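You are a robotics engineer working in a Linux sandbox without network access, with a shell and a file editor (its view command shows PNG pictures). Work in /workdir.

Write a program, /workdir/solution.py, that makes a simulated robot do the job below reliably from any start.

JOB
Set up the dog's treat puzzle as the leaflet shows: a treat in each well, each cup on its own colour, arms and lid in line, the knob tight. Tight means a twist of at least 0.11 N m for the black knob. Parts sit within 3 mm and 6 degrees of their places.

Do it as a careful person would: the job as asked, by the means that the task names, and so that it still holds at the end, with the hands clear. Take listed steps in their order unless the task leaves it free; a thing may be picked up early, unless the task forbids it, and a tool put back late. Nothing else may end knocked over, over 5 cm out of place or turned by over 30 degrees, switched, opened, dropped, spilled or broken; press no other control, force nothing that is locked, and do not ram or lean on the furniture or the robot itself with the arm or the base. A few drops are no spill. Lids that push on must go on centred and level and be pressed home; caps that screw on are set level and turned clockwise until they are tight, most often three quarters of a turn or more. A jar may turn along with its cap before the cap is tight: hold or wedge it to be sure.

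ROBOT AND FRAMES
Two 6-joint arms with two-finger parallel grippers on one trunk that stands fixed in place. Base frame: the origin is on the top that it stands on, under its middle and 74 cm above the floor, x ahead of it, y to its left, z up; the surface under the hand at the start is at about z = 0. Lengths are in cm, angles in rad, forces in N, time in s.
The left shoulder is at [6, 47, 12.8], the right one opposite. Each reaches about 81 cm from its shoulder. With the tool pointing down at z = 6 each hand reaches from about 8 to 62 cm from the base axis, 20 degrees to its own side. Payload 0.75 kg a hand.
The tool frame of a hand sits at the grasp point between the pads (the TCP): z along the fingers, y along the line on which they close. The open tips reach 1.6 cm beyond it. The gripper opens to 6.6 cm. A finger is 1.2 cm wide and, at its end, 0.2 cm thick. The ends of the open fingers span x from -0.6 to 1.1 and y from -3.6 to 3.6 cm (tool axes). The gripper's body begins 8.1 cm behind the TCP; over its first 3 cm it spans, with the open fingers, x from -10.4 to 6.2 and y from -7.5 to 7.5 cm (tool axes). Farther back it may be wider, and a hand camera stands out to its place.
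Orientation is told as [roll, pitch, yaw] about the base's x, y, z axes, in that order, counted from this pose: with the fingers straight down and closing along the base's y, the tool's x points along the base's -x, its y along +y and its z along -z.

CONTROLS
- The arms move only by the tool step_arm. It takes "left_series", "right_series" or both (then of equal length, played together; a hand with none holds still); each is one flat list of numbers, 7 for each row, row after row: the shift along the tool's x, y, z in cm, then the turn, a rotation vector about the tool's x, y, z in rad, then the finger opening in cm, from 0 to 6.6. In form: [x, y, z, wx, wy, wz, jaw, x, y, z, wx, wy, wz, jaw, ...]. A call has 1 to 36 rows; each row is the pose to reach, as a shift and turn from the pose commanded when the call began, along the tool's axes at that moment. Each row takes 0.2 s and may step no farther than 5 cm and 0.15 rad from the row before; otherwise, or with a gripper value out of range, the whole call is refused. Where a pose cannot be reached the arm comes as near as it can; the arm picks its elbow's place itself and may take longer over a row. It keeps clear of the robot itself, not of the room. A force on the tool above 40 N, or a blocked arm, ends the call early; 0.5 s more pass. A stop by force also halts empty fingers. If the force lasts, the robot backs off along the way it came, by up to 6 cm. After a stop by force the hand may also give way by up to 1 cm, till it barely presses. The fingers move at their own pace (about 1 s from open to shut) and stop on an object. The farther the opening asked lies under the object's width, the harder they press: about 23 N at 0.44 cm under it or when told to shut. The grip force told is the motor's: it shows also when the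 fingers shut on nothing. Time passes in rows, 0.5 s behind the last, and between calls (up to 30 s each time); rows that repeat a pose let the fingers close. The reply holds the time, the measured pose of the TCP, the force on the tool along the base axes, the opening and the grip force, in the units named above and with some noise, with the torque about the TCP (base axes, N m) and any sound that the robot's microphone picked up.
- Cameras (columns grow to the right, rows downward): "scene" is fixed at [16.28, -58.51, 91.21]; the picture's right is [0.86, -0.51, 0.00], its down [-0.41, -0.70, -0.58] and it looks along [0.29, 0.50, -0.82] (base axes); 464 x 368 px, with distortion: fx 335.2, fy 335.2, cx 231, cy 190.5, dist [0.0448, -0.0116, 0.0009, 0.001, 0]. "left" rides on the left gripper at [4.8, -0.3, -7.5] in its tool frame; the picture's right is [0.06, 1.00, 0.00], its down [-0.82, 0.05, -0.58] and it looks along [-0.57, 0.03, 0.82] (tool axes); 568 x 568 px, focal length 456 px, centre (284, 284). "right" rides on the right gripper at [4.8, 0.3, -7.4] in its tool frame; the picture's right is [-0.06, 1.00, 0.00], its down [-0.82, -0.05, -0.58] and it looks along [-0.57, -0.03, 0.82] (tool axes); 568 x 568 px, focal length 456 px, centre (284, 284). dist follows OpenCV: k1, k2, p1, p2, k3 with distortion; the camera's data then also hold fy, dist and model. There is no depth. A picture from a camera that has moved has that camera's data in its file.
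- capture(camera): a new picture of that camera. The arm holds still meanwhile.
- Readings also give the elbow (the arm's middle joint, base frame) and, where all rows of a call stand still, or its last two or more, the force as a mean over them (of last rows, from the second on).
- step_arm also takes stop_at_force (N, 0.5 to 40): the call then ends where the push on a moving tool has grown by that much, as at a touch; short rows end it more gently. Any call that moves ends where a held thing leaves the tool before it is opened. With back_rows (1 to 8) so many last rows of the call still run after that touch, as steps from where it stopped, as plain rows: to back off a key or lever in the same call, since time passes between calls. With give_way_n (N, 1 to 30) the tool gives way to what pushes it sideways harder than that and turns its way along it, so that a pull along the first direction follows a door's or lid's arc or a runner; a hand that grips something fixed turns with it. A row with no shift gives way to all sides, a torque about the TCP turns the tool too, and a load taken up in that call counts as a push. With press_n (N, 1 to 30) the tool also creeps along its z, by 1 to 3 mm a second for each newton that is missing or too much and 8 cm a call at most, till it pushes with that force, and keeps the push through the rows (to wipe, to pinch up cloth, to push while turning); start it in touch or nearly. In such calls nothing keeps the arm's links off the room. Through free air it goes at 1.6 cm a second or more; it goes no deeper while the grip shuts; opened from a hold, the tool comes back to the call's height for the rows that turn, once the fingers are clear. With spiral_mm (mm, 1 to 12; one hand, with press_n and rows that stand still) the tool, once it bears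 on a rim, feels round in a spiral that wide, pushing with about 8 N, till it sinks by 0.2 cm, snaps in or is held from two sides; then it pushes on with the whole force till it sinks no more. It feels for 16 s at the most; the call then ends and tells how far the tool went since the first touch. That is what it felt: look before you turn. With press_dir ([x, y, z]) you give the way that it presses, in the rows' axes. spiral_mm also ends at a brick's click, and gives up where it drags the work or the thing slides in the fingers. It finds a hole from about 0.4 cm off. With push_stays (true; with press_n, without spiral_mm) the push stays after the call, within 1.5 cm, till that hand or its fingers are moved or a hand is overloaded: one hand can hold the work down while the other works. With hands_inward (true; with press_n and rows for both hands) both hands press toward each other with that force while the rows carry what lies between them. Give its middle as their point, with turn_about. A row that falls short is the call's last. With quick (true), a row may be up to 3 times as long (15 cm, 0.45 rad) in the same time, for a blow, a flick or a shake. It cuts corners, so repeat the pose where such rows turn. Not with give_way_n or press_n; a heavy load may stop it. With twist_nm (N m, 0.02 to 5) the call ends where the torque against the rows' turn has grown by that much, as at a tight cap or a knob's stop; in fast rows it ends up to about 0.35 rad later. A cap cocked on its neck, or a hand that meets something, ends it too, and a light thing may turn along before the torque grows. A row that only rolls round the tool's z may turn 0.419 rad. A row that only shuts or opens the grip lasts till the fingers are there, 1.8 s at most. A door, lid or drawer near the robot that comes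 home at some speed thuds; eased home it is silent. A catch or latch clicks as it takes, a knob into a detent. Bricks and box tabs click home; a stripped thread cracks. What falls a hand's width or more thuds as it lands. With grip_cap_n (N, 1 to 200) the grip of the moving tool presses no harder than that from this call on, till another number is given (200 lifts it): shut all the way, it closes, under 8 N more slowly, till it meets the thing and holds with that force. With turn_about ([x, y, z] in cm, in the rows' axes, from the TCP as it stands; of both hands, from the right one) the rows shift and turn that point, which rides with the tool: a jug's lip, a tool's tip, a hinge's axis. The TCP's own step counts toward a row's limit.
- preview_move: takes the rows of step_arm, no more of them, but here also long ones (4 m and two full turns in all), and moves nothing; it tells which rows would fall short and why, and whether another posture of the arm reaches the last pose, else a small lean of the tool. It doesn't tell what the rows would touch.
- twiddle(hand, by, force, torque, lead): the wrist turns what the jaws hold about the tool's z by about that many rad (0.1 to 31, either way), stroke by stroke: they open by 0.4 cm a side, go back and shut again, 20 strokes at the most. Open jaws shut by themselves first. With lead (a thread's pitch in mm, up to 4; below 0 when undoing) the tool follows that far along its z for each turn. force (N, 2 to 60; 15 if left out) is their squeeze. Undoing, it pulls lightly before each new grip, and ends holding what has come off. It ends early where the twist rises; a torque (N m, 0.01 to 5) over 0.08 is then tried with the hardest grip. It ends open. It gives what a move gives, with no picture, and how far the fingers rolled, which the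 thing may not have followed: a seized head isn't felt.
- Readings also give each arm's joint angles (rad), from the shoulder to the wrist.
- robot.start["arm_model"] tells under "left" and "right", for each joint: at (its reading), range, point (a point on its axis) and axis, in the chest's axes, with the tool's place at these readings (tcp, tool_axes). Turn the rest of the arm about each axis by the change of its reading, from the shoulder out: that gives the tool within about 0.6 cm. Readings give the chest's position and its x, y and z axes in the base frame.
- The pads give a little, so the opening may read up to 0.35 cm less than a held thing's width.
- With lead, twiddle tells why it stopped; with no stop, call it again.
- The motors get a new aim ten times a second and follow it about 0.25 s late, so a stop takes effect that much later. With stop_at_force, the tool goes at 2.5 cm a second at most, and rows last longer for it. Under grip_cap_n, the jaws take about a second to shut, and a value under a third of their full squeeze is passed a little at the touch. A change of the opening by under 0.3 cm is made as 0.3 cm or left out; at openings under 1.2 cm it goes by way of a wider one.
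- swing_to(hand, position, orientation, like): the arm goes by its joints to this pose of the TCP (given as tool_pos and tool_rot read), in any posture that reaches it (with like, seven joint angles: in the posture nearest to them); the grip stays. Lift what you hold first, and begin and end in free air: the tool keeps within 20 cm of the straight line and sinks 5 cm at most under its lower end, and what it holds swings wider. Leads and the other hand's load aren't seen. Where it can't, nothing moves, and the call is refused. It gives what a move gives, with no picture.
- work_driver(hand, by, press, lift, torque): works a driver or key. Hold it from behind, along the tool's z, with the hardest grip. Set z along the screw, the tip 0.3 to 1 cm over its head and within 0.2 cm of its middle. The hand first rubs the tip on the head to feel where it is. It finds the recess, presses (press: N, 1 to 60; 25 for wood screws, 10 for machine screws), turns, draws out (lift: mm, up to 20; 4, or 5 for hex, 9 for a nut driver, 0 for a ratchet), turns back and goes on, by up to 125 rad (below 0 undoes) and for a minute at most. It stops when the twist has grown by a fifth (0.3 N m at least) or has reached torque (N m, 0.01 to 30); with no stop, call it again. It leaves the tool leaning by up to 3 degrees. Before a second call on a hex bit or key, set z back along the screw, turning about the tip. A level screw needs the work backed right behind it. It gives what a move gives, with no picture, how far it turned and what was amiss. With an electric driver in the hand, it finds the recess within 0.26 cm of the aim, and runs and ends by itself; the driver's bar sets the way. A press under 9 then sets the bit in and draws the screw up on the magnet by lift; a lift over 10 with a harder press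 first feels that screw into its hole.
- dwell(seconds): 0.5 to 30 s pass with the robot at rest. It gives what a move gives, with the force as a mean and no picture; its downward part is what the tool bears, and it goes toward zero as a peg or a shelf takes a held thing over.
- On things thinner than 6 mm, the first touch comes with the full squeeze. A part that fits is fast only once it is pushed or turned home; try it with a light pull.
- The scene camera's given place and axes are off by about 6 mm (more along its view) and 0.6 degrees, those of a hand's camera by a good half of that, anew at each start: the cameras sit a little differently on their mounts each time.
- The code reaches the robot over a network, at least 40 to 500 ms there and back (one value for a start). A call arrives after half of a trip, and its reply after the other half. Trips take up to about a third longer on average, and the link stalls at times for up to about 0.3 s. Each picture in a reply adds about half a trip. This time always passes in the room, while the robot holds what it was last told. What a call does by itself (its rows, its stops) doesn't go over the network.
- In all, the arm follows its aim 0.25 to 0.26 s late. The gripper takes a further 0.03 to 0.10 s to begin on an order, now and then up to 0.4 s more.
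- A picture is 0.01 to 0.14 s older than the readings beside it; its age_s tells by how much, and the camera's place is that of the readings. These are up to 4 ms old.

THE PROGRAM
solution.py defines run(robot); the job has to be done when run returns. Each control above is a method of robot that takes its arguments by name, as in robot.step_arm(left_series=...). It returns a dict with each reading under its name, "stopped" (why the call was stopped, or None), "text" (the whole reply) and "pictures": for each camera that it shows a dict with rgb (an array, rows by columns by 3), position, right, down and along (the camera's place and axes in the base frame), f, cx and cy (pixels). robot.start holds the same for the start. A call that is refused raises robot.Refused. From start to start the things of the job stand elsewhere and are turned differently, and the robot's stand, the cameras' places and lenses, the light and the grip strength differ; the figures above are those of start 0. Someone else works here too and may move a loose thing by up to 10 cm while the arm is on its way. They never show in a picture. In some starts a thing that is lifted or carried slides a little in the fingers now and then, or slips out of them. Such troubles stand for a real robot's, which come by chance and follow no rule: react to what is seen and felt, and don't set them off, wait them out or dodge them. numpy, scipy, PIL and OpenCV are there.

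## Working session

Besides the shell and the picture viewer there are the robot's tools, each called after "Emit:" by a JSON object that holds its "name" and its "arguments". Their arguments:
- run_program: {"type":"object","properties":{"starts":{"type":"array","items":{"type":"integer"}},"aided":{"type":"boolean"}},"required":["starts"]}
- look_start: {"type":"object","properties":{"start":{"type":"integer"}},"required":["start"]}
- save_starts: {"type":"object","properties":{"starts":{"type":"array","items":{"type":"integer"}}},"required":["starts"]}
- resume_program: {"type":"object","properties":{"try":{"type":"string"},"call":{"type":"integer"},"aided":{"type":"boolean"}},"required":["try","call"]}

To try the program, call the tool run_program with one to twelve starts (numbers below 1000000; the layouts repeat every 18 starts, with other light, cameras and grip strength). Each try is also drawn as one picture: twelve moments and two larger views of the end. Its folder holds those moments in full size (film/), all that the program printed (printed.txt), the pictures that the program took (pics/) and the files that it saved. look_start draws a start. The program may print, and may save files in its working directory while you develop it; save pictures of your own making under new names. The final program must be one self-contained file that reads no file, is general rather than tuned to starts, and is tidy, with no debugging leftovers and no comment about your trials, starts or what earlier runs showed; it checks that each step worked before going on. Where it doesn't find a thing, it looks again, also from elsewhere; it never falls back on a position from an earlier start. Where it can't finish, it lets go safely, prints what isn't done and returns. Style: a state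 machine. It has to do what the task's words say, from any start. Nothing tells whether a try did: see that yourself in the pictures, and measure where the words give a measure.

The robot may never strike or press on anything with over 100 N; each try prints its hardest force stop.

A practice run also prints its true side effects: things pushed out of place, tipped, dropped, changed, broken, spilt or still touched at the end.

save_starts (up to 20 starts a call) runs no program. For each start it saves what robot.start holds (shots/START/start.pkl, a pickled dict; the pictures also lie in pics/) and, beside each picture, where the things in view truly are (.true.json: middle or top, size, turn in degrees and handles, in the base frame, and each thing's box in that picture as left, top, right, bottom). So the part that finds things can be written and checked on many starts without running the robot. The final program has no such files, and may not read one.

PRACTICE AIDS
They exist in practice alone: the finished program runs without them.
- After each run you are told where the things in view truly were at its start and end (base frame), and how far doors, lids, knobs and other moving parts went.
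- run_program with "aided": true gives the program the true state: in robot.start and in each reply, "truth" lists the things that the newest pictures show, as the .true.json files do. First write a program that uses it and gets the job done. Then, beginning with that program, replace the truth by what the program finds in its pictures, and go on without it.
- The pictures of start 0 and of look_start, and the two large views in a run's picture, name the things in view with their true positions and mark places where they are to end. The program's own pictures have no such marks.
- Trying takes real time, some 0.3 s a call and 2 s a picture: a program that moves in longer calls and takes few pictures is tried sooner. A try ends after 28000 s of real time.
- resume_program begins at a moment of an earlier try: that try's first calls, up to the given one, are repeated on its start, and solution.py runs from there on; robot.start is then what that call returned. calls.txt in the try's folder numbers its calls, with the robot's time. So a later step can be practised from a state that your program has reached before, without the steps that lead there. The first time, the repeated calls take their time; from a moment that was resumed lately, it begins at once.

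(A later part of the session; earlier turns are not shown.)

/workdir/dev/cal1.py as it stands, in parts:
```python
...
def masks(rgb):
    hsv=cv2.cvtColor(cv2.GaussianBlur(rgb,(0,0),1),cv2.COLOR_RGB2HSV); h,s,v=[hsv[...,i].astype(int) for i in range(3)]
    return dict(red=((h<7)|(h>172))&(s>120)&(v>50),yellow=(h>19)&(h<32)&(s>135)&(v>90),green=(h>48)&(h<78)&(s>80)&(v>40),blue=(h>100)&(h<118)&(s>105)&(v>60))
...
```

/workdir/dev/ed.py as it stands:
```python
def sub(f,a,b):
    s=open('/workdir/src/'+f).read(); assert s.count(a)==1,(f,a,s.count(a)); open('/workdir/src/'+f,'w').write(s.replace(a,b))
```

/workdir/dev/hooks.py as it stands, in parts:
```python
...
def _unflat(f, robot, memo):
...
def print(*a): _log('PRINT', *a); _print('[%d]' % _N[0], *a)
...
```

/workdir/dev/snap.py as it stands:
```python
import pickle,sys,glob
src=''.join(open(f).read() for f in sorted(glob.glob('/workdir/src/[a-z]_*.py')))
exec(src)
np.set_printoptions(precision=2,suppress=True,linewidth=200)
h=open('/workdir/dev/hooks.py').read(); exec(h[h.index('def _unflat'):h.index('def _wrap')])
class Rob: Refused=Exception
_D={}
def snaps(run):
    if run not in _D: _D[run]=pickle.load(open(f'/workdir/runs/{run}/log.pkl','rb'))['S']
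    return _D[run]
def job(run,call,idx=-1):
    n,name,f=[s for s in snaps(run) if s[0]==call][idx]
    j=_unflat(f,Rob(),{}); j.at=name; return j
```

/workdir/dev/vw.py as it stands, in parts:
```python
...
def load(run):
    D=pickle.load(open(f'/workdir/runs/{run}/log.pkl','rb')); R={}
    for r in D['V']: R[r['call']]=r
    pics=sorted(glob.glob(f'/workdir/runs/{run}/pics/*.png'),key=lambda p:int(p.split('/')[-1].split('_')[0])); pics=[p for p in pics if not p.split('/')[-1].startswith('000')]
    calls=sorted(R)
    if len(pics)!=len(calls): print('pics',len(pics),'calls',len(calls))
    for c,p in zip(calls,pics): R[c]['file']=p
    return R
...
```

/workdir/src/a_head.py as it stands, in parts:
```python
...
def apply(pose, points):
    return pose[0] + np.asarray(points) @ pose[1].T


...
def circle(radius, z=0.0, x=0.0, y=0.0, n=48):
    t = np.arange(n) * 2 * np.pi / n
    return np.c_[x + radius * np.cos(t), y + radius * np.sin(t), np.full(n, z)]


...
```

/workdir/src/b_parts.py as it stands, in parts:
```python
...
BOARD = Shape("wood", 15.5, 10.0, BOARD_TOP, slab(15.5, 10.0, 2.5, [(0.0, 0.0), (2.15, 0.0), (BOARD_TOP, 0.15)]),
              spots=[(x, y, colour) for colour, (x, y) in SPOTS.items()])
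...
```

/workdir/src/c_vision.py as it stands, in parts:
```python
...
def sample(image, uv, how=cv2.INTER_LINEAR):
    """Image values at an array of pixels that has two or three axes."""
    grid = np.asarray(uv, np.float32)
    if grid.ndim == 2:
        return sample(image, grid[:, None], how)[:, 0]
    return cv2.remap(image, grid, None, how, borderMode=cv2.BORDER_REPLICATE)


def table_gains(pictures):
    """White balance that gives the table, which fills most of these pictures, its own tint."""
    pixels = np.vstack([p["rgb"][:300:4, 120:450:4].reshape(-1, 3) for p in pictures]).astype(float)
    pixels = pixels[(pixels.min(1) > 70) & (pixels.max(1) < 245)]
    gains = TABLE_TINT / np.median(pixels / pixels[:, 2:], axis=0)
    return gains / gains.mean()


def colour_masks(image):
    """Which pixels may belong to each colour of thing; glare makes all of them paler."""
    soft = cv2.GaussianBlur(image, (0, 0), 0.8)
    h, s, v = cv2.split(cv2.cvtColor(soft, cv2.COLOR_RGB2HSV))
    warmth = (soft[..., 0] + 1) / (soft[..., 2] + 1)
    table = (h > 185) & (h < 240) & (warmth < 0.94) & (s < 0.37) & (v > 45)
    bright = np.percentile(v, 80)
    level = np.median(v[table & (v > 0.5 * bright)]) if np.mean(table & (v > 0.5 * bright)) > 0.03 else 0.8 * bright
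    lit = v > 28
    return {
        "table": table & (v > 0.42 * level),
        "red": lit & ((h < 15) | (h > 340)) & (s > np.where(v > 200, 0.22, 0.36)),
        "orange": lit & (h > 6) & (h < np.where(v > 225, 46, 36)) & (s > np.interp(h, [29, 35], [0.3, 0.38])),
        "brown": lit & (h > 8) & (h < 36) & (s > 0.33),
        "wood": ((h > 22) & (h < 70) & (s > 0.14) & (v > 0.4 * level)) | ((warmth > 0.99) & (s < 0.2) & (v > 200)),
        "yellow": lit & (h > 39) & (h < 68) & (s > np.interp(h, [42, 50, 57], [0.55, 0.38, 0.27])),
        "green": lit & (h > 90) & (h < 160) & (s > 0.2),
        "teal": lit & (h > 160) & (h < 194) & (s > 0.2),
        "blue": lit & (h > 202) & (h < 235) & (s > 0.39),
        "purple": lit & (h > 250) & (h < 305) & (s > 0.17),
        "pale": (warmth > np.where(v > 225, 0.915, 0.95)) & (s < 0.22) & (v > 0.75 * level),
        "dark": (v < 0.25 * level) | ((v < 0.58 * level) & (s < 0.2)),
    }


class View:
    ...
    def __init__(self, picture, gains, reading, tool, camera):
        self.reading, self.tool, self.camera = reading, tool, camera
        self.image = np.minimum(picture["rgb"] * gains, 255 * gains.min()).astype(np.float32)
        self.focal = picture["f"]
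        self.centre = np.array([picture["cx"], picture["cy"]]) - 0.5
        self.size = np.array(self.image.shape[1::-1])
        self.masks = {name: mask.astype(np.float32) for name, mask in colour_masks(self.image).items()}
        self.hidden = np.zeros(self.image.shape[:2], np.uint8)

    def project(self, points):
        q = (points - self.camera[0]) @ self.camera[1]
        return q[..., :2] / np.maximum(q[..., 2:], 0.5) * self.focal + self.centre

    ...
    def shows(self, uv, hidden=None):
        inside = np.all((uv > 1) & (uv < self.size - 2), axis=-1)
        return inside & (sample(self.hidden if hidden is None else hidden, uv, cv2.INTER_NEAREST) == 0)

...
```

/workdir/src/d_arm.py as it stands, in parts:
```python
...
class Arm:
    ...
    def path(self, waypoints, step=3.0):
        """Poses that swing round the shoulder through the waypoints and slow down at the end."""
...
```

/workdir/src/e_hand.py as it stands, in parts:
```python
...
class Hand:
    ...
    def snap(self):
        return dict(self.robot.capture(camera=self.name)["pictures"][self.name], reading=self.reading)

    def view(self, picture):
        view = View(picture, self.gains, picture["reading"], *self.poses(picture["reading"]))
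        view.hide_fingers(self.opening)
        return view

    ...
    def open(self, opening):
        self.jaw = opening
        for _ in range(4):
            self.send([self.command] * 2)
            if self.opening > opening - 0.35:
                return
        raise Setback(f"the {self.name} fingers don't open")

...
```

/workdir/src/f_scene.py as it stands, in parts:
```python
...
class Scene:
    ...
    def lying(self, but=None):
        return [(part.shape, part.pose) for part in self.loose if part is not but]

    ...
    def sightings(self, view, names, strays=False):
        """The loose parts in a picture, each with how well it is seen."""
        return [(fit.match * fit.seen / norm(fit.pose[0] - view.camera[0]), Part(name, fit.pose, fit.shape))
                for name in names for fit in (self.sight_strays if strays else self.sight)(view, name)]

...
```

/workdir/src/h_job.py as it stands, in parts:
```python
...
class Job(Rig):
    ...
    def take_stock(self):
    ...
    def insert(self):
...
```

```bash
cd /workdir && cat > dev/mapv.py <<'E'
"""mapv.py RUN [k]: survey pictures with table/pale masks, and the map that take_stock makes of them"""
exec(open('/workdir/dev/snap.py').read())
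import sys; sys.path.insert(0,'/workdir/dev')
import vw
def stocked(r,k=0):
    S=snaps(r); i=[i for i,s in enumerate(S) if s[1]=='take_stock'][k]; j=_unflat(S[i][2],Rob(),{}); R=vw.load(r)
    j.scene.bare,j.scene.tray=np.zeros((2,*j.scene.CELLS.shape[:2]),bool)
    for h,p in j.pictures: p['rgb']=cv2.imread(R[p['call']]['file'])[...,::-1].copy()
    for h in j.hands: h.gains=table_gains([p for g,p in j.pictures if g is h])
    j.take_stock(); return j
def mapim(j,k=4):
    sc=j.scene; im=np.full((*sc.bare.shape,3),90,np.uint8); im[sc.bare]=200; im[sc.tray]=(0,140,255)
    for p in sc.walls:
        a,b=int(round(p[0]-8)),int(round(p[1]+75))
        if 0<=a<im.shape[0] and 0<=b<im.shape[1]: im[a,b]=(0,0,min(255,120+4*int(p[2])))
    im=cv2.resize(im[::-1,::-1],None,fx=k,fy=k,interpolation=cv2.INTER_NEAREST)
    uv=lambda p:np.int32(np.c_[(75.5-p[:,1])*k,(85.5-p[:,0])*k])
    for shape,pose in [(BOARD,sc.board)]+sc.lying(): cv2.polylines(im,[cv2.convexHull(uv(apply(pose,shape.hull)))],True,(255,0,0),1)
    return im
if __name__=='__main__':
    j=stocked(sys.argv[1],int(sys.argv[2]) if len(sys.argv)>2 else 0); A=[];B=[]
    for h,p in j.pictures:
        v=h.view(p); raw=cv2.resize(p['rgb'][...,::-1],(300,300),interpolation=cv2.INTER_AREA); m=np.zeros((568,568,3),np.uint8)
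        m[v.masks['table']>0]=(200,120,60); m[v.masks['wood']>0]=(0,200,200); m[v.masks['pale']>0]=(255,255,255)
        A.append(raw);B.append(cv2.resize(m,(300,300),interpolation=cv2.INTER_AREA))
    top=np.vstack([np.hstack(x) for x in (A[:5],B[:5],A[5:],B[5:])]); mp=mapim(j)
    cv2.imwrite('/workdir/dev/v.png',np.vstack([top,np.pad(mp,((0,0),(0,1500-mp.shape[1]),(0,0)))]))
    print([(p.name,p.pose[0].round(1).tolist()) for p in j.scene.loose]); print([h.gains for h in j.hands])
E
python3 dev/mapv.py 045_start180
```

```text
[('blue cup', [20.0, -31.6, -0.0]), ('green cup', [30.7, -29.0, -0.0]), ('treat', [43.5, -44.4, 0.4]), ('treat', [43.4, -38.7, 0.4]), ('red cup', [18.3, -11.2, -0.0]), ('treat', [43.0, -33.8, 0.4]), ('orange arm', [21.2, 20.0, 0.2]), ('treat', [43.1, -28.5, 0.4]), ('treat', [49.4, -44.3, 0.4]), ('treat', [49.2, -38.6, 0.4]), ('treat', [48.4, -33.6, 0.4]), ('treat', [48.6, -27.8, 0.4]), ('lid', [50.9, 37.2, 0.1]), ('treat', [21.2, 24.5, 0.4]), ('teal arm', [32.1, 25.7, 0.0]), ('treat', [21.0, 14.4, 0.4]), ('knob', [53.4, 6.1, 0.0]), ('yellow cup', [70.2, -34.1, -0.0]), ('spacer', [41.2, -40.9, -0.0])]
[array([0.87, 0.99, 1.14]), array([0.91, 1.  , 1.09])]
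```

View /workdir/dev/v.png

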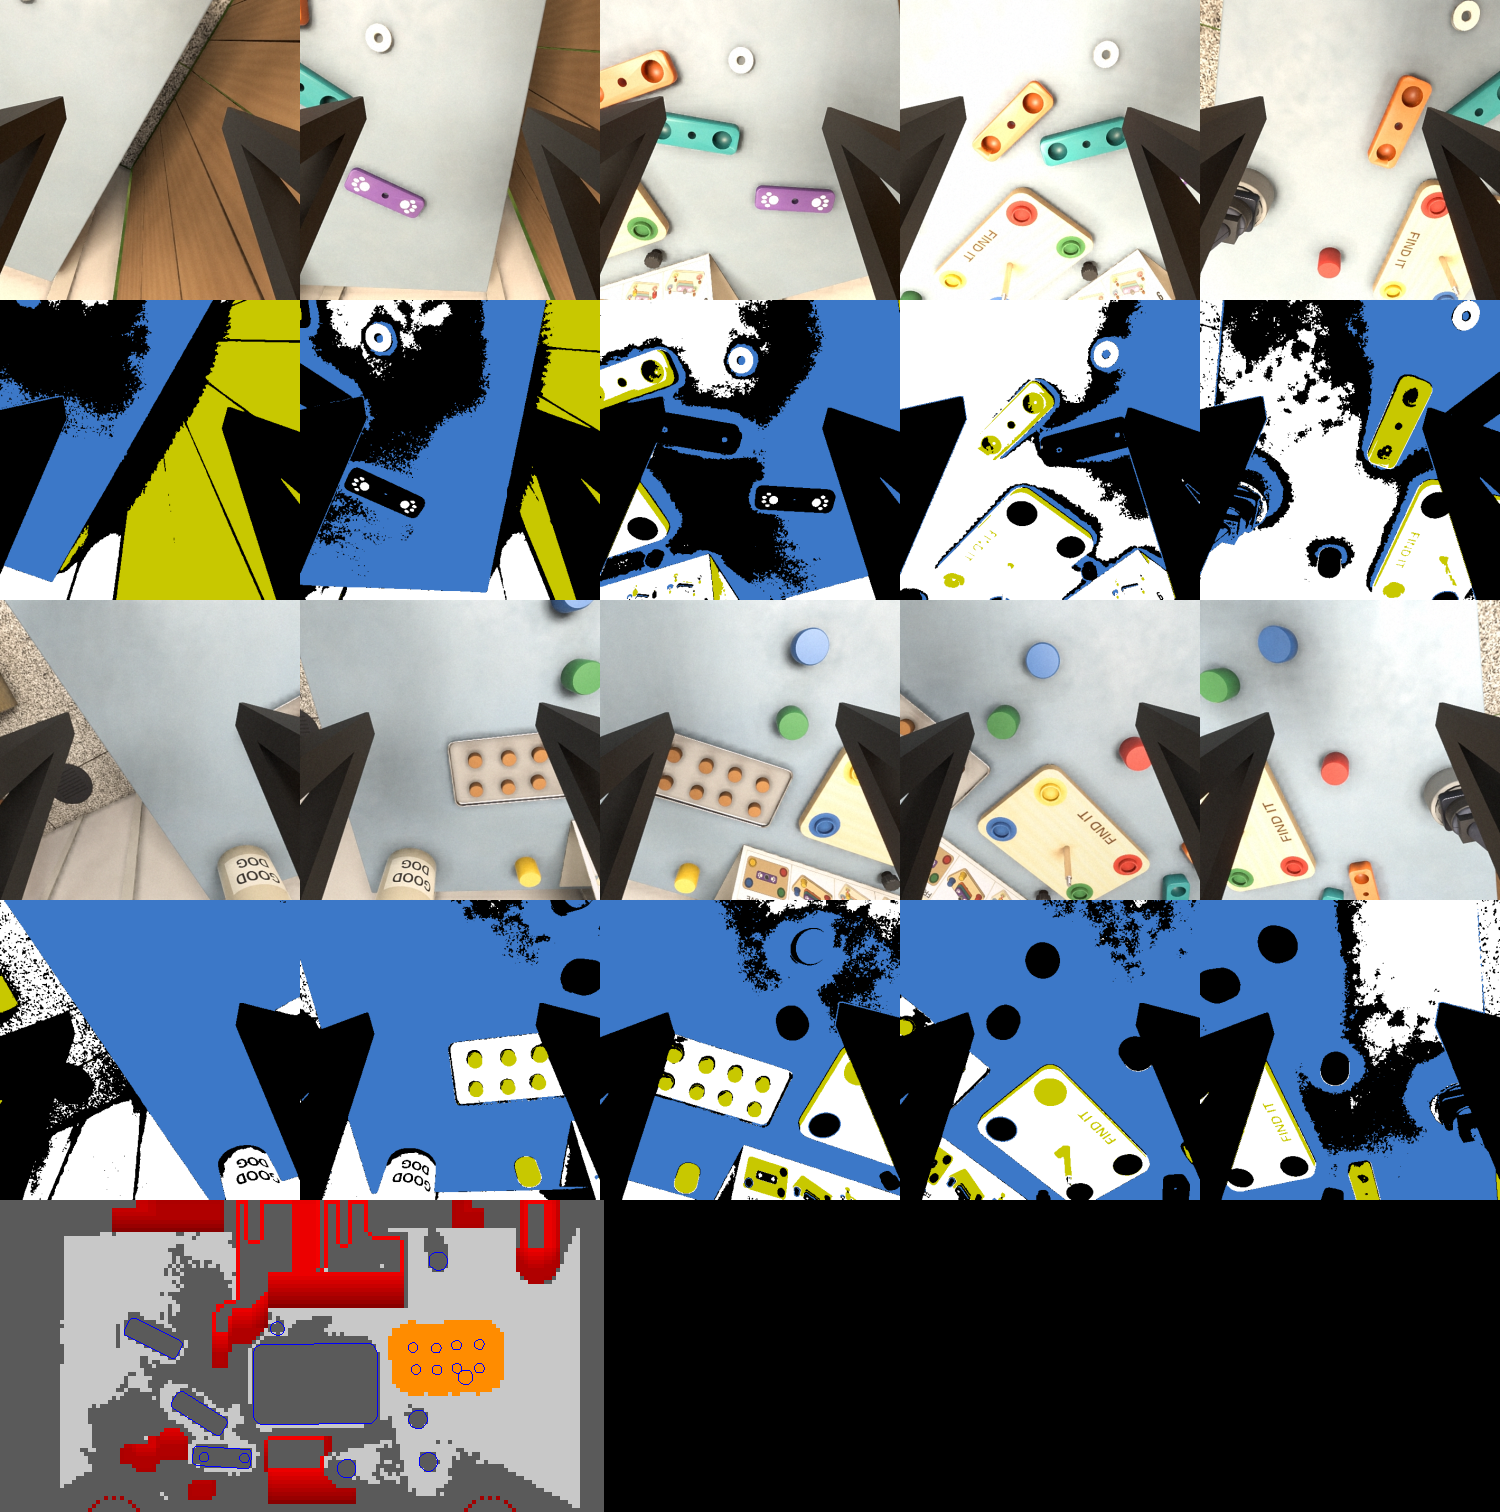

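```bash
cd /workdir && cat > dev/t1.py <<'E'
exec(open('/workdir/dev/mapv.py').read().split("if __name__")[0])
j=stocked('045_start180')
for h,p in j.pictures:
    v=h.view(p)
    print(h.name,p['call'],[(round(s*100,2),q.pose[0].round(1).tolist(),v.project(q.pose[0]).round().tolist()) for s,q in j.scene.sightings(v,['spacer'])])
for idx in (1,3,4,9):
    h,p=j.pictures[idx]; im=cv2.GaussianBlur(p['rgb'].astype(np.float32),(0,0),2)
    px=im[10:170:3,10:560:3].reshape(-1,3); px=px[np.ptp(px,axis=1)<25]
    print(h.name,p['call'])
    for lo in range(150,256,10):
        s=px[(px[:,1]>=lo)&(px[:,1]<lo+10)]
        if len(s)>20: m=np.median(s,0); print('  ',lo,len(s),m,(m*h.gains/(m[2]*h.gains[2])).round(3))
    sp=[24.7,37.2,0.6]; v=h.view(p); uv=v.project(circle(1.2,0.6,24.7,37.2))
    if v.shows(uv).all(): print('   spacer',np.median(sample(im,uv),0))
E
python3 dev/t1.py; cat src/b_parts.py
```

```text
left 51 []
left 53 []
left 55 []
left 57 []
left 59 [(np.float64(2.12), [24.9, 37.0, 0.1], [498.0, 31.0])]
right 62 []
right 64 []
right 66 []
right 68 [(np.float64(0.92), [41.2, -40.9, -0.0], [12.0, 202.0])]
right 70 []
left 53
   150 28 [158.69 155.13 143.51] [0.84 0.94 1.  ]
   160 39 [168.69 165.26 153.72] [0.84 0.93 1.  ]
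   170 50 [176.97 175.15 165.18] [0.82 0.92 1.  ]
   180 86 [187.49 185.79 175.54] [0.81 0.92 1.  ]
   190 489 [197.76 197.28 186.82] [0.81 0.92 1.  ]
   200 673 [204.59 204.51 194.19] [0.8  0.91 1.  ]
   210 847 [215.61 215.41 205.2 ] [0.8  0.91 1.  ]
   220 1209 [226.67 226.16 215.54] [0.8  0.91 1.  ]
   230 2999 [236.78 235.88 225.09] [0.8  0.91 1.  ]
   240 986 [244.99 242.19 231.08] [0.81 0.91 1.  ]
   250 176 [253.87 253.4  252.62] [0.77 0.87 1.  ]
   spacer [254.05 253.99 253.95]
left 57
   170 236 [179.31 178.25 168.22] [0.81 0.92 1.  ]
   180 536 [185.79 185.08 175.9 ] [0.81 0.91 1.  ]
   190 589 [195.94 195.56 186.66] [0.8  0.91 1.  ]
   200 578 [204.63 204.64 195.72] [0.8  0.91 1.  ]
   210 594 [214.63 214.81 205.11] [0.8  0.91 1.  ]
   220 398 [224.32 224.58 214.81] [0.8  0.91 1.  ]
   230 353 [235.46 235.92 225.79] [0.8  0.91 1.  ]
   240 490 [245.82 245.96 235.75] [0.8 0.9 1. ]
   250 6046 [254.16 254.16 253.6 ] [0.76 0.87 1.  ]
   spacer [254.09 254.07 253.94]
left 59
   150 129 [156.58 156.17 147.73] [0.81 0.92 1.  ]
   160 281 [167.43 166.36 157.88] [0.81 0.91 1.  ]
   170 1315 [177.32 177.31 169.13] [0.8  0.91 1.  ]
   180 992 [182.56 182.17 173.65] [0.8  0.91 1.  ]
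   190 312 [195.18 195.53 187.58] [0.79 0.9  1.  ]
   200 291 [204.75 204.74 196.26] [0.8 0.9 1. ]
   210 397 [215.84 215.12 206.04] [0.8  0.91 1.  ]
   220 815 [225.9  225.47 215.43] [0.8  0.91 1.  ]
   230 2798 [238.68 236.97 225.57] [0.81 0.91 1.  ]
   240 1484 [245.22 242.36 230.35] [0.81 0.91 1.  ]
   spacer [253.   252.19 220.58]
right 70
   150 113 [148.61 155.65 157.28] [0.79 0.91 1.  ]
   160 237 [159.93 166.65 167.76] [0.79 0.91 1.  ]
   170 736 [169.51 176.17 176.48] [0.8  0.91 1.  ]
   180 913 [177.84 185.06 186.33] [0.79 0.91 1.  ]
   190 765 [185.83 193.56 194.86] [0.79 0.91 1.  ]
   200 364 [197.33 204.38 205.37] [0.8  0.91 1.  ]
   210 326 [208.18 215.02 215.55] [0.8  0.91 1.  ]
   220 391 [217.82 224.53 223.65] [0.81 0.92 1.  ]
   230 614 [229.66 236.61 235.82] [0.81 0.92 1.  ]
   240 1312 [239.63 245.12 244.84] [0.81 0.92 1.  ]
   250 2821 [252.49 253.94 253.89] [0.83 0.91 1.  ]
# ---------------------------------------------------------------- the things

@dataclass
class Shape:
    colour: str
    half_length: float
    half_width: float
    height: float
    hull: np.ndarray
    outline: np.ndarray = None                      # what shows as its colour, if not the hull
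    holes: list = field(default_factory=list)       # (x, radius) of rims in the top face
    spots: list = field(default_factory=list)       # (x, y, colour) of discs on the top face
    ends: list = field(default_factory=list)        # (pose, is open) of a hollow part's ends, z outward
    mouth: tuple = ()                               # radii that lie on the rim of its mouth and within it
    bite: float = 1.0                               # fingertips this far below the top
    pad: float = 0.25                               # held this far along the tool's x
    squeeze: float = 15.0                           # N
    roughness: float = 0.0                          # how far flutes stray from the hull
    is_tipped: bool = False

    def __post_init__(self):
        self.is_round = self.half_length == self.half_width
        if self.is_round:
            self.top = np.vstack([circle(self.half_width * k, self.height, n=n) for k, n in ((1, 16), (0.5, 6))])
        else:
            self.top = np.array([(x, y, self.height) for x in np.linspace(-1, 1, 21) * self.half_length
                                 for y in np.linspace(-1, 1, 7) * self.half_width])


BOARD_TOP = 2.3
POST_TOP = 10.3
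KNOB_LOOSE, KNOB_HOME = 9.85, 9.1                   # its underside before and after it is screwed down
RING_TOP = 3.0
TRAY_TOP = 0.4
SPOT_RADIUS = 2.9
SPOTS = {"red": (-11.5, -6.2), "yellow": (11.5, -6.2), "blue": (11.5, 6.2), "green": (-11.5, 6.2)}
ARM_WELL = 4.8
ARM_WELL_DEPTH = 1.8
BORE = (0.0, 0.65)
CUP_WALL = 0.3


def arm_shape(colour):
    hull = slab(7.27, 2.365, 1.05, [(0.0, 0.0), (2.3, 0.0)])
    holes = [BORE, (-ARM_WELL, 1.58), (ARM_WELL, 1.58)]
    return Shape(colour, 7.25, 2.4, 2.3, hull, holes=holes, bite=1.9, squeeze=20.0)


def open_below(height):
    return [((np.zeros(3), DOWN), True), (upright(0.0, 0.0, height), False)]


def cup_shape(colour):
    return Shape(colour, 2.3, 2.3, 3.8, turned([(0.0, 2.28), (3.5, 2.28), (3.8, 2.11)]),
                 ends=open_below(3.8), mouth=(2.07, 1.61), bite=2.0, squeeze=10.0)


def moved(shape, pose, **changes):
    ends = [(compose(pose, end), is_open) for end, is_open in shape.ends]
    return replace(shape, hull=apply(pose, shape.hull), ends=ends, is_tipped=True, **changes)


def on_its_side(shape):
    """A round part that lies with its top towards x."""
    radius, length = shape.half_width, shape.height
    return moved(shape, (np.array([-length / 2, 0.0, radius]), ry(np.pi / 2)),
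                 half_length=length / 2, height=2 * radius, bite=radius + 0.8, pad=0.25 + 0.22 * length)


def on_its_head(shape):
    holes = [(0.0, shape.half_width - CUP_WALL)] if shape.colour in SPOTS else []
    return moved(shape, (shape.height * UP, DOWN), holes=holes, bite=shape.height / 2 + 0.8)


BOARD = Shape("wood", 15.5, 10.0, BOARD_TOP, slab(15.5, 10.0, 2.5, [(0.0, 0.0), (2.15, 0.0), (BOARD_TOP, 0.15)]),
              spots=[(x, y, colour) for colour, (x, y) in SPOTS.items()])
POST = Shape("wood", 0.6, 0.6, POST_TOP, turned([(BOARD_TOP, 0.6), (POST_TOP, 0.6)]))
SUNK_TREAT = Shape(None, 1.2, 1.2, 1.5, circle(1.17, 1.5))
SHAPES = {
    "spacer": Shape("pale", 1.8, 1.8, 0.9, turned([(0.0, 1.74), (0.06, 1.8), (0.84, 1.8), (0.9, 1.74)]),
                    outline=circle(1.775, 0.9), bite=0.72),
    "orange arm": arm_shape("orange"),
    "teal arm": arm_shape("teal"),
    "lid": Shape("purple", 7.25, 2.4, 1.2, slab(7.32, 2.375, 1.1, [(0.0, 0.0), (1.1, 0.0), (1.2, 0.08)]),
                 holes=[BORE], squeeze=20.0),
    "knob": Shape("dark", 1.7, 1.7, 2.8, turned([(0.0, 1.1), (1.5, 1.65), (2.57, 1.65), (2.8, 1.42)]),
                  ends=open_below(2.8), mouth=(0.85, 0.3), bite=1.6, pad=0.0, roughness=0.08),
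    "treat": Shape("brown", 1.2, 1.2, 1.6, turned([(0.0, 1.07), (0.1, 1.16), (1.5, 1.16), (1.6, 1.06)]),
                   bite=0.7, squeeze=5.0),
    **{colour + " cup": cup_shape(colour) for colour in SPOTS},
}
TIPPED = {name: [on_its_side(shape)] + [on_its_head(shape)] * (name != "treat")
          for name, shape in SHAPES.items() if shape.height > shape.half_length}


@dataclass(eq=False)
class Step:
    """One line of the leaflet: a kind of part and its seat, in the board's frame."""
    name: str
    where: str
    seat: tuple
    entry: float                # from this height down its underside is guided
    rim: float = 0.0            # the fingertips stay above this
    carrier: "Step" = None      # the arm whose well is the seat


def leaflet():
    steps, z = [], BOARD_TOP
    for name in ("spacer", "orange arm", "teal arm", "lid", "knob"):
        layer = Step(name, "on the post", (0.0, 0.0, KNOB_LOOSE if name == "knob" else z), POST_TOP)
        z += SHAPES[name].height
        steps.append(layer)
        steps += [Step("treat", "in the " + name, (x, 0.0, z - ARM_WELL_DEPTH), z, z, layer)
                  for x, _ in SHAPES[name].holes[1:]]
    steps += [Step("treat", f"in the {colour} well", (x, y, BOARD_TOP), RING_TOP, RING_TOP)
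              for colour, (x, y) in SPOTS.items()]
    steps += [Step(colour + " cup", "on its colour", (x, y, BOARD_TOP), BOARD_TOP + SHAPES["treat"].height)
              for colour, (x, y) in SPOTS.items()]
    return steps


FULL_OPENING = 6.6
TIP = np.array([0.3, 0.0, 1.6])                     # between the fingertips, in the tool frame
LOW_CORNERS = np.array([[0.9, 0.0, 1.6], [6.5, 0.0, -6.5]])     # of fingers and camera, when they tilt ahead


def finger_edge(opening, side):
    """The corners that outline a finger in its hand's camera, in the tool frame."""
    corners = np.array([[1.74, 1.56, -2.4], [0.815, 0.166, 1.6], [0.815, 0.0, 1.6],
                        [-0.172, 0.0, 1.6], [-1.586, 0.387, -2.4]])
    return (corners + [0.0, opening / 2, 0.0]) * [1.0, side, 1.0]


def tip_level(tool):
    return apply(tool, TIP)[2] - 0.55 * abs(tool[1][2, 0])


def grip_pose(shape, pose, yaw, tilt, along):
    """The tool's pose when it holds a part, some way along it from its middle."""
    axes, (x, y, _) = attitude(yaw, tilt), along * rz(yaw)[:, 0] @ pose[1]
    middle = apply(pose, [x, y, shape.height - shape.bite / 2]) + 0.45 * abs(np.sin(tilt)) * UP
    return middle - axes @ [shape.pad, 0.0, TIP[2] - shape.bite / 2 / np.cos(tilt)], axes


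def gripper_gap(points, tool, opening):
    """Least distance from points to the fingers, the gripper's body and its camera."""
    x, y, z = apply(invert(tool), points[points[:, 2] > tip_level(tool) - 0.05]).T
    y, back = np.abs(y), TIP[2] - z
    fingers = [-back, back - 10, opening / 2 - y, y - opening / 2 - 0.2 - 0.37 * back,
               x - 0.9 - 0.25 * back, -0.3 - 0.36 * back - x]
    body = [z + 8.1, -24 - z, y - 7.5, x - 6.2, -10.4 - x]
    camera = [z + 6.5, -14 - z, y - 2.5, x - 7.5, 3.0 - x]
    return min(np.max(sides, axis=0).min(initial=20.0) for sides in (fingers, body, camera))


def part_gap(points, shape, pose):
    """Least distance from points to a carried part."""
    x, y, z = apply(invert(pose), points).T
    return np.max([np.abs(x) - shape.half_length, np.abs(y) - shape.half_width, -z], axis=0).min(initial=20.0)
```

```bash
cd /workdir && grep -n "\.image\|masks\[" src/*.py | grep -v "^src/c_vision.py:5" ; sed -n 360,689p src/h_job.py; cat dev/hooks.py | head -80
```

```text
src/c_vision.py:130:        share = sample(view.masks[colour], line)
src/c_vision.py:133:        profile = sample(view.image, line)
src/c_vision.py:206:    mask = cv2.morphologyEx(np.uint8(view.masks[colour] * (hidden == 0)), cv2.MORPH_OPEN, np.ones((3, 3)))
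src/c_vision.py:219:    return sample(view.masks[colour], uv)[seen].mean() if seen.sum() >= 4 else 0.0
src/c_vision.py:227:    return view.masks[colour][band].mean() if band.any() else 0.0
src/c_vision.py:232:    return view.masks[colour][inside].sum() / max(inside.sum(), 1)
src/c_vision.py:248:            rim, inside = sample(view.image, rings[:, seen]).max(-1)
src/c_vision.py:268:        core, inner, outer = (sample(view.image, ring)[seen] for ring in rings)
src/c_vision.py:333:    grey = view.image.max(2)
src/f_scene.py:155:            bare += seen * (sample(view.masks["table"], uv) > 0.5)
src/f_scene.py:156:            pale += seen * (sample(view.masks["pale"] + view.masks["wood"], uv) > 0.5)
        return self.lower

    def lower(self):
        hand, entry = self.hand, self.target()[1]
        hand.nudge(self.tool_over(entry + 1.3), self.part.pose[0])
        view = hand.look()
        if not self.spot:
            if not self.see_board(hand, view):
                raise Setback("the board isn't where it was")
            self.see_layers(view)
        tolerance = 0.3 if self.spot else 0.12 if self.step.rim else 0.08
        hand.settle(self.tool_over(entry + 0.45), self.part.pose[0], tolerance, 0.25)
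        return self.insert

    def sink(self, z, slack):
        """Lowers the part's underside to a height; False if something holds it up."""
        for push in (0.0, 0.3, 0.5):
            if self.underside() < z + slack:
                break
            if push == 0.5 and self.target()[1] == POST_TOP and self.underside() > min(z + 0.5, POST_TOP - 0.25):
                self.hand.feel_for_hole()
            if self.underside() > z + slack:
                self.hand.nudge(self.tool_over(z - push), self.part.pose[0], touching=True)
        return self.underside() < z + slack

    def is_on_thread(self):
        """The knob sinks only a little onto the post, so both are measured anew."""
        view, board = self.hand.look(), self.scene.board
        knob = apply(view.tool, self.part.pose[0])
        fit = self.see_board(self.hand, view)
        knob = apply(invert(fit.pose if fit and fit.slack(10.0) < 0.1 else board), knob)
        return norm(knob[:2]) < 0.28 and knob[2] < POST_TOP - 0.18

    def insert(self):
        (bottom, entry), hand = self.target(), self.hand
        bottom = bottom[0][2]
        is_down = all(self.sink(z, 0.45) for z in entry - np.array([0.8, 2.2, 3.7, 5.2, 6.7]) if z > bottom + 0.6)
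        if is_down and self.step.rim and not self.spot:
            bottom = max(self.step.seat[2], self.underside() - tip_level(hand.tool) + self.step.rim + self.RIM_GAP)
            is_down = self.sink(bottom, 0.25)
            hand.settle(self.tool_over(bottom), self.part.pose[0], 0.12, 0.2)
        elif is_down:
            self.sink(bottom - 0.1, 0.25)
            is_threaded = self.step is self.knob and not self.spot
            is_down = self.is_on_thread() if is_threaded else self.underside() < bottom + 0.4
        if not is_down:
            hand.slide(self.tool_over(entry + 1.0))
            raise Setback(f"the {self.part.name} doesn't go down")
        return self.release

    def release(self):
        hand, part = self.hand, self.part
        pose = compose(hand.tool, part.pose)
        hand.open(jaw_for(part.shape) - 0.6 * (self.step.rim > 0))
        hand.load = None
        part.pose = upright(*pose[0][:2], 0.0 if self.spot else self.step.seat[2], heading(pose[1]))
        hand.slide(raised(hand.tool, max(part.shape.bite + 6.0, self.target()[1] + 3 - pose[0][2])))
        if self.spot:
            self.scene.loose.append(part)
            return self.next_step
        part.pose = compose(invert(self.scene.board), part.pose)
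        self.scene.placed[self.step] = part
        return self.check

    # turning things on the post

    def post_grip(self, yaw):
        """The tool's pose round the step's part on the post."""
        pose = compose(self.scene.board, upright(0.0, 0.0, self.part.pose[0][2] + 0.2))
        return grip_pose(self.part.shape, pose, yaw, self.stance.tilt, 0.0)

    def swing_round(self, yaw):
        """Turns the hand about the post to a heading."""
        was, self.stance.yaw = self.stance.yaw, yaw
        if self.stance.tilt == 0.0:
            self.hand.roll(was - yaw)
        else:
            yaws = np.linspace(was, yaw, 2 + int(abs(yaw - was) / 0.08))[1:]
            self.hand.travel([self.post_grip(yaw) for yaw in yaws], touching=self.hand.jaw == 0.0)

    def hover_over_post(self, pose, opening):
        self.hand.jaw = opening
        self.go(self.hand, raised(pose, KNOB_LOOSE + SHAPES["knob"].height + 1.5 - tip_level(pose)))

    def look_at_post(self):
        view = self.hand.look()
        if not self.see_board(self.hand, view):
            self.hand.slide(raised(self.hand.tool, 4.0))
            self.find_board([self.hand])
            raise Setback("the board isn't where it was")
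        return view

    def reach_knob(self):
        """Brings that hand over the knob which can turn it in the longest strokes."""
        shape, pose = self.part.shape, compose(self.scene.board, self.part.pose)
        obstacles = self.scene.obstacles(but=self.part)
        strokes = [(grip, stroke_of(grip, shape, pose, obstacles)) for grip in grips(self.hands, shape)]
        self.stance, self.stroke = max(strokes, key=lambda way: (
            np.ptp(way[1]) / (1 + 2 * way[0].awkwardness) - 0.001 * norm(way[0].hand.arm.shoulder - pose[0])))
        if np.ptp(self.stroke) < 0.3:
            raise GiveUp("no hand can turn the knob")
        self.stance.yaw = self.stroke[0]
        self.hover_over_post(self.post_grip(self.stance.yaw), 5.4)
        return self.grip_knob

    def grip_knob(self):
        hand, knob = self.hand, self.part
        fit = self.inspect(self.step, self.look_at_post())
        if fit.match < 0.6:
            raise Setback("the knob isn't seen on the post")
        knob.pose = upright(0.0, 0.0, np.clip(fit.pose[0][2], KNOB_HOME, KNOB_LOOSE))
        hand.settle(self.post_grip(self.stance.yaw), TIP * [0.0, 0.0, 0.5], 0.1, 0.3)
        hand.shut(18.0 + 4.0 * self.setbacks)
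        if not hand.fits_round(knob.shape):
            raise Setback("the fingers missed the knob")
        if knob.pose[0][2] > KNOB_LOOSE - 0.12:
            hand.nudge(raised(hand.tool, -0.3), TIP, touching=True)
        return self.turn_knob

    def turn_knob(self):
        """One stroke; near its home the knob is turned bit by bit, feeling the twist."""
        hand, (start, end) = self.hand, self.stroke
        is_high = self.part.pose[0][2] > KNOB_HOME + 0.35
        excess = strained = 0.0
        while self.stance.yaw > end and not self.is_tight:
            stride = 2.0 if is_high else 0.5 if excess < 0.07 else 0.2
            self.swing_round(max(end, self.stance.yaw - stride))
            if is_high:
                self.free_twists.append(hand.twist)
                continue
            free = np.median(self.free_twists or [0.1])
            excess = hand.twist - free
            self.is_tight = excess > self.TIGHT and hand.feel_twist() - free > self.TIGHT
            strained += stride * (excess > 0.1)
            if strained > 1.5 and not self.is_tight:
                raise Setback("the fingers slip on the knob")
        hand.open(5.4)
        if self.is_tight:
            hand.slide(raised(hand.tool, 5.0))
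            return self.see_stack
        self.swing_round(start)
        return self.grip_knob

    def comb_for(self, shape, level, was, goal):
        """The best stance in which to turn the layers from a height up, from one heading on the board to another."""
        start, end = (compose(self.scene.board, upright(0.0, 0.0, level, yaw)) for yaw in (was, goal))
        obstacles = self.scene.obstacles()

        def can_begin(comb):
            tool = grip_pose(shape, start, comb.yaw + was - goal, comb.tilt, 0.0)
            return min(comb.hand.margin(tool), comb.hand.margin(raised(tool, 8.0))) > 0.0

        combs = [best_stance(replace(grip, along=along), shape, end, 8.0, obstacles, self.ruled_out)
                 for grip in grips(self.hands, shape) if not grip.along for along in (self.COMB, -self.COMB)]
        combs = [comb for comb in combs if comb.cost < np.inf and can_begin(comb)]
        if not combs:
            raise GiveUp("no hand can turn the arms")
        return min(combs, key=lambda comb: comb.cost + comb.awkwardness)

    def square(self):
        """Combs the layers into line: the fingers go down beside the post, slide out to one end and shut.

        Layers that stand right across a lower one are first turned towards that.
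        """
        layers = list(self.scene.turns())
        turns = np.unwrap([0.0, *self.scene.turns().values()], period=np.pi)
        while np.ptp(turns[1:]) > 0.85:
            layers, turns = layers[1:], turns[1:]
        was = (turns[1:].min() + turns[1:].max()) / 2
        goal = was + np.clip(wrap(turns[0] - was, np.pi), -0.5, 0.5)
        for layer in layers:
            self.scene.turn_layer(layer, goal)
        shape = SHAPES[layers[0].name]
        level = layers[0].seat[2] + shape.bite - 0.45 * shape.height
        self.stance = comb = self.comb_for(shape, level, was, goal)
        hand, turn = self.hand, was - goal

        def grip(share, along):
            middle = compose(self.scene.board, upright(0.0, 0.0, level))
            return grip_pose(shape, middle, comb.yaw + share * turn, comb.tilt, along)

        self.hover_over_post(grip(1.0, 0.0), FULL_OPENING)
        self.look_at_post()
        hand.settle(raised(grip(1.0, 0.0), hand.tool[0][2] - grip(1.0, 0.0)[0][2] - 1.0), TIP, 0.2, 0.4)
        hand.slide(grip(1.0, 0.0), 0.8)
        hand.travel([grip(share, 0.0) for share in np.linspace(1.0, 0.0, 2 + int(abs(turn) / 0.05))]
                    + [grip(0.0, along) for along in np.linspace(0.0, comb.along, 10)])
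        hand.settle(grip(0.0, comb.along), TIP, 0.1, 0.3)
        hand.shut(6.0)
        hand.open(FULL_OPENING)
        hand.slide(raised(hand.tool, TRAVEL_HEIGHT - hand.tool[0][2]))
        return self.see_stack

    # making sure

    def inspect(self, step, view):
        """Fits a placed part in a picture."""
        part = self.scene.placed[step]
        shape, pose = part.shape, compose(self.scene.board, part.pose)
        above = [(other, there) for other, there in self.scene.on_board(but=part)
                 if other is POST and step is not self.knob or there[0][2] > pose[0][2] + 0.8 * shape.height]
        hidden = self.scene.clutter(view, shape, 0.0, part) if shape.colour in SPOTS else self.scene.hidden(view, above)
        if part.name == "treat":
            return fit_sunk_treat(view, self.scene.seat(step), hidden)
        if shape.is_round:
            return fit_shape(view, shape, pose, [0.3, 0.3, 0.15, 0.003, 0.003, 0.003], 14, hidden=hidden)
        best = None
        for turn in sorted(np.arange(-16, 16) * np.pi / 32, key=abs):
            guess = compose(self.scene.seat(step), (np.zeros(3), part.pose[1] @ rz(turn)))
            fit = fit_shape(view, shape, guess, [0.05, 0.05, 0.05, 0.003, 0.003, 0.1], 9, hidden=hidden)
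            best = fit if best is None or fit.match > best.match + 0.1 and fit.seen > 0.12 else best
            if best.match > 0.75 or best.seen < 0.12:
                break
        return best

    def see_layers(self, view):
        """Notes how the arms and the lid on the post are turned; gives those that were seen."""
        seen = set()
        for layer in reversed(self.scene.turns()):
            fit = self.inspect(layer, view)
            if fit.seen > 0.12 and fit.match > 0.65 and fit.information[5, 5] > 1 / 0.005 ** 2:
                self.scene.turn_layer(layer, heading(fit.pose[1]) - heading(self.scene.board[1]))
                seen.add(layer)
        return seen

    def see_stack(self):
        """Looks at the layers from the side until the turn of each is known."""
        unseen = set(self.scene.turns())
        for hand, view in self.looks(self.places_beside_stack(self.hand)):
            if self.see_board(hand, view, []):
                unseen -= self.see_layers(view)
            if not unseen:
                return self.next_step
        turns = self.scene.turns()
        for layer, above in reversed(list(zip(turns, list(turns)[1:]))):
            if layer in unseen:
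                self.scene.turn_layer(layer, self.scene.turns()[above])
        raise Setback("the arms and the lid can't be made out")

    def confirm(self, step, views):
        """Makes sure that a placed part is in its seat; if not, it counts as loose or lost."""
        part = self.scene.placed[step]
        for hand, view in views:
            if not self.see_board(hand, view, []):
                continue
            self.see_layers(view)
            fit, seat = self.inspect(step, view), self.scene.seat(step)
            if fit.seen > 0.15 and fit.match > 0.6:
                off = fit.pose[0] - seat[0]
                if part.shape.is_round:
                    part.pose = upright(*apply(invert(self.scene.board), fit.pose[0])[:2], step.seat[2])
                if part.name == "treat" or norm(off[:2]) < 0.23 and off[2] < 0.35:
                    return
                part.pose = compose(self.scene.board, part.pose)
                self.scene.loose.append(part)
                break
        else:
            self.lost_at = self.scene.seat(step)[0]
        self.part = self.scene.placed.pop(step)
        raise Setback(f"the {step.name} doesn't sit {step.where}")

    def check(self):
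        places = self.places_close_to(self.scene.seat(self.step)[0], [self.hand])
        self.confirm(self.step, chain([(self.hand, self.hand.look())], self.looks(places)))
        return self.next_step

    def review(self):
        """A last look at the cups and the layers."""
        for step in self.steps:
            if "cup" in step.name:
                seat = self.scene.seat(step)[0]
                self.confirm(step, self.looks(self.places_close_to(seat, self.nearest_first(seat))))
        self.see_stack()
        return self.finish if self.next_step() == self.review else self.next_step

    def finish(self):
        for hand in self.hands:
            self.park(hand)
        print("The puzzle is set up.")

    # when things go wrong

    def recover(self):
        if self.task is None:
            return self.survey
        if self.stance is None:
            return self.next_step
        hand = self.hand
        hand.pause()
        load, below = hand.load, hand.tool[0] * [1.0, 1.0, 0.0]
        if load and hand.fits_round(load.shape):
            self.fumbles += 1
            return self.set_aside if self.fumbles > 1 else self.carry
        hand.let_go()
        hand.slide(raised(hand.tool, max(0.0, TRAVEL_HEIGHT - hand.tool[0][2])))
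        if load and norm((self.scene.seat(self.step)[0] - below)[:2]) < 2.0:
            load.pose, self.scene.placed[self.step] = upright(*self.step.seat), load
            return self.check
        if load:
            self.lost_at = below
        return self.next_step

    def put_back(self, hand):
        if hand.load:
            self.go(hand, raised(self.origin, 4.0))
            hand.slide(raised(self.origin, 0.2))

    def clear_hands(self):
        """Puts back what is in the hand and moves both hands away."""
        for hand in sorted(self.hands, key=lambda hand: hand.jaw):
            for action in (self.put_back, Hand.let_go, self.park):
                try:
                    action(hand)
                except (Setback, self.robot.Refused) as trouble:
                    print(trouble)

    def start_afresh(self):
        self.clear_hands()
        self.task, self.lost_at, self.fresh_starts = None, None, self.fresh_starts + 1
        return self.survey

    def give_up(self):
        self.clear_hands()
        left = [f"{step.name} {step.where}" for step in self.steps_left()]
        left += ["knob tight"] * (not self.is_tight)
        print("Not done:", "; ".join(left) or "arms and lid in line")


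def run(robot):
    Job(robot).run()


# ======== development hooks ========
import pickle as _pk, time as _tm, traceback as _tb
np.set_printoptions(precision=2, suppress=True, linewidth=200)
_L = []; _V = []; _T = {}; _N = [0]; _S = []
def _log(*a):
    _L.append('%4d ' % _N[0] + ' '.join(str(x) for x in a))
class _Rob:
    def __init__(s, r): s.r = r; s.start = r.start; s.Refused = r.Refused
    def __getattr__(s, n):
        f = getattr(s.r, n)
        def g(**k):
            out = f(**k); _N[0] += 1
            if n == 'capture': out['pictures'][k['camera']]['call'] = _N[0]
            if out.get('truth'): _T['last'] = out['truth']
            if n not in ('capture', 'preview_move'):
                _T['time'] = out.get('time')
                t = out['text']; odd = [l for l in t.split('\n') if not l.startswith(('left joints', 'right joints')) and not l.startswith(('time', 'left_', 'right_', 'chest', 'truth')) and l.strip()]
                if odd: _log('   TEXT', n, ' / '.join(odd)[:400])
            elif n == 'preview_move' and 'every row is in reach' not in out: _log('   PREVIEW', out['text'][:300])
            return out
        return g
_ALL = {**SHAPES, 'board': BOARD, 'sunk': SUNK_TREAT, **{n + '/' + str(i): s for n, l in TIPPED.items() for i, s in enumerate(l)}}
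def _sname(shape): return next((n for n, s in _ALL.items() if s.hull is shape.hull), None)
def _flat(o, memo):
    if id(o) in memo: return ('ref', id(o))
    if isinstance(o, (list, tuple)): return ('seq', type(o).__name__, [_flat(x, memo) for x in o])
    if isinstance(o, dict): return ('dict', [(_flat(k, memo), _flat(v, memo)) for k, v in o.items() if not (isinstance(k, str) and k == 'rgb')])
    if isinstance(o, _Rob): return ('robot',)
    if isinstance(o, Shape): return ('val', _sname(o))
    if hasattr(o, '__self__'): return ('meth', _flat(o.__self__, memo), o.__name__)
    if type(o).__name__ in ('Job', 'Hand', 'Arm', 'Calibration', 'Scene', 'Part', 'Step', 'Stance', 'Friction'):
        memo[id(o)] = o; return ('obj', id(o), type(o).__name__, _flat(o.__dict__, memo))
    if isinstance(o, np.ndarray):
        if o.size > 3000: return ('val', _big.setdefault(o.tobytes(), o.copy()))
        return ('val', o.copy())
    return ('val', o)
_big = {}
def _unflat(f, robot, memo):
    _SH = {**SHAPES, **{n + '/' + str(i): s for n, l in TIPPED.items() for i, s in enumerate(l)}}
    k = f[0]
    if k == 'ref': return memo[f[1]]
    if k == 'seq': return {'list': list, 'tuple': tuple}[f[1]](_unflat(x, robot, memo) for x in f[2])
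    if k == 'dict': return {_unflat(a, robot, memo): _unflat(b, robot, memo) for a, b in f[1]}
    if k == 'robot': return robot
    if k == 'meth': return getattr(_unflat(f[1], robot, memo), f[2])
    if k == 'obj':
        o = memo[f[1]] = object.__new__(globals()[f[2]]); o.__dict__.update(_unflat(f[3], robot, memo))
        if f[2] == 'Hand' and 'mount_shift' in o.__dict__: o.mount_error = np.r_[o.__dict__.pop('mount_shift'), 0, 0, 0]
        if f[2] == 'Part': o.shape = _SH[o.__dict__.get('shape') or o.name]
        return o
    return f[1].copy() if isinstance(f[1], np.ndarray) else f[1]
def _wrap(cls, name, after=None, before=None):
    if not hasattr(cls, name): return
    f = getattr(cls, name)
    def g(s, *a, **k):
        b = before(s, *a, **k) if before else None
        out = f(s, *a, **k)
        if after: after(s, out, b, *a, **k)
        return out
    g.__name__ = name; setattr(cls, name, g)
_J = []
class _Stop(BaseException): pass
def _state(name):
    def before(j):
        if name in _STOP and _S: raise _Stop
        if not _J: _J.append(j)
        if not _OFF: _S.append((_N[0], name, _flat(j, {})))
        st = j.stance
        _log(name.upper(), '%s %s' % (j.step.name, j.step.where) if name in ('locate', 'square') else '', ('%s yaw %.2f tilt %.2f along %.1f cost %.2f spot %s' % (st.hand.name, st.yaw, st.tilt, st.along, st.cost, j.spot and j.spot[0])) if name in ('approach', 'lower', 'grip_knob') else '')
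    _wrap(Job, name, before=before)
_OFF = False
for _n in _STATES: _state(_n)
def _ff(f): return 'None' if f is None else 'seen %.2f match %.2f tw %s %s' % (f.seen, f.match, f.twist[:3], np.degrees(f.twist[3:]).round(1))
_F = []
_fs = fit_shape
def fit_shape(view, shape, *a, **k):
    f = _fs(view, shape, *a, **k); _F[:] = [f]
    if hasattr(view, 'rec'): view.rec['fits'].append((_sname(shape), f.pose, f.match, f.seen, view.camera))
```

```bash
cd /workdir && diff -rq src old/src_v10; cat dev/ed.py; cd dev && cat > e1.py <<'E'
from ed import sub
sub('c_vision.py','''def colour_masks(image):
    """Which pixels may belong to each colour of thing; glare makes all of them paler."""
    soft = cv2.GaussianBlur(image, (0, 0), 0.8)
    h, s, v = cv2.split(cv2.cvtColor(soft, cv2.COLOR_RGB2HSV))
    warmth = (soft[..., 0] + 1) / (soft[..., 2] + 1)
    table = (h > 185) & (h < 240) & (warmth < 0.94) & (s < 0.37) & (v > 45)
    bright = np.percentile(v, 80)
    level = np.median(v[table & (v > 0.5 * bright)]) if np.mean(table & (v > 0.5 * bright)) > 0.03 else 0.8 * bright
    lit = v > 28
    return {
        "table": table & (v > 0.42 * level),
        "red": lit & ((h < 15) | (h > 340)) & (s > np.where(v > 200, 0.22, 0.36)),
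        "orange": lit & (h > 6) & (h < np.where(v > 225, 46, 36)) & (s > np.interp(h, [29, 35], [0.3, 0.38])),
''','''def joined_to(seeds, mask):
    """Those patches of a mask that hold some of the seeds."""
    labels = cv2.connectedComponents(np.uint8(mask))[1]
    return np.isin(labels, labels[seeds & mask])


def colour_masks(rgb, gains):
    """Which pixels may belong to each colour of thing; glare makes all of them paler."""
    raw = cv2.GaussianBlur(np.float32(rgb), (0, 0), 0.8)
    peak = raw.max(2)
    ceiling = np.interp(peak, [243, 249], 255 * np.array([gains.max(), gains.min()]))   # blown-out white stays white
    soft = np.float32(np.minimum(raw * gains, ceiling[..., None]))
    h, s, v = cv2.split(cv2.cvtColor(soft, cv2.COLOR_RGB2HSV))
    warmth = (soft[..., 0] + 1) / (soft[..., 2] + 1)
    table = (h > 185) & (h < 240) & (warmth < 0.94) & (s < 0.37) & (v > 45)
    bright = np.percentile(v, 80)
    level = np.median(v[table & (v > 0.5 * bright)]) if np.mean(table & (v > 0.5 * bright)) > 0.03 else 0.8 * bright
    glare = joined_to(cv2.erode(np.uint8(table & (peak < 246)), np.ones((7, 7))) > 0, (peak > 240) & (s < 0.25))
    lit, is_glaring = v > 28, (v > 225) | (peak > 246)
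    return {
        "table": table & (v > 0.42 * level) | glare,
        "red": lit & ((h < 15) | (h > 340)) & (s > np.where(v > 200, 0.22, 0.36)),
        "orange": lit & (h > 6) & (h < np.where(is_glaring, 46, 36)) & (s > np.interp(h, [29, 35], [0.3, 0.38])),
''')
sub('c_vision.py','''(warmth > np.where(v > 225, 0.915, 0.95))''','''(warmth > np.where(is_glaring, 0.915, 0.95))''')
sub('c_vision.py','''        self.image = np.minimum(picture["rgb"] * gains, 255 * gains.min()).astype(np.float32)
''','''        self.image = np.float32(picture["rgb"] * gains)
''')
sub('c_vision.py','''{name: mask.astype(np.float32) for name, mask in colour_masks(self.image).items()}''','''{name: np.float32(mask) for name, mask in colour_masks(picture["rgb"], gains).items()}''')
E
python3 e1.py && cd .. && python3 dev/mapv.py 045_start180
```

```text
def sub(f,a,b):
    s=open('/workdir/src/'+f).read(); assert s.count(a)==1,(f,a,s.count(a)); open('/workdir/src/'+f,'w').write(s.replace(a,b))
[('blue cup', [20.0, -31.6, -0.0]), ('spacer', [24.7, 37.2, 0.0]), ('green cup', [30.7, -29.0, -0.0]), ('treat', [43.5, -44.4, 0.4]), ('treat', [43.4, -38.7, 0.4]), ('red cup', [18.3, -11.2, -0.0]), ('treat', [43.0, -33.8, 0.4]), ('orange arm', [21.2, 20.0, 0.2]), ('treat', [43.1, -28.5, 0.4]), ('treat', [49.4, -44.3, 0.4]), ('treat', [49.2, -38.6, 0.4]), ('treat', [48.4, -33.6, 0.4]), ('treat', [48.6, -27.8, 0.4]), ('lid', [50.9, 37.2, 0.1]), ('treat', [21.2, 24.5, 0.4]), ('teal arm', [32.1, 25.7, 0.1]), ('treat', [21.0, 14.4, 0.4]), ('knob', [53.4, 6.1, 0.0]), ('yellow cup', [70.2, -34.1, -0.0])]
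[array([0.87, 0.99, 1.14]), array([0.91, 1.  , 1.09])]
```

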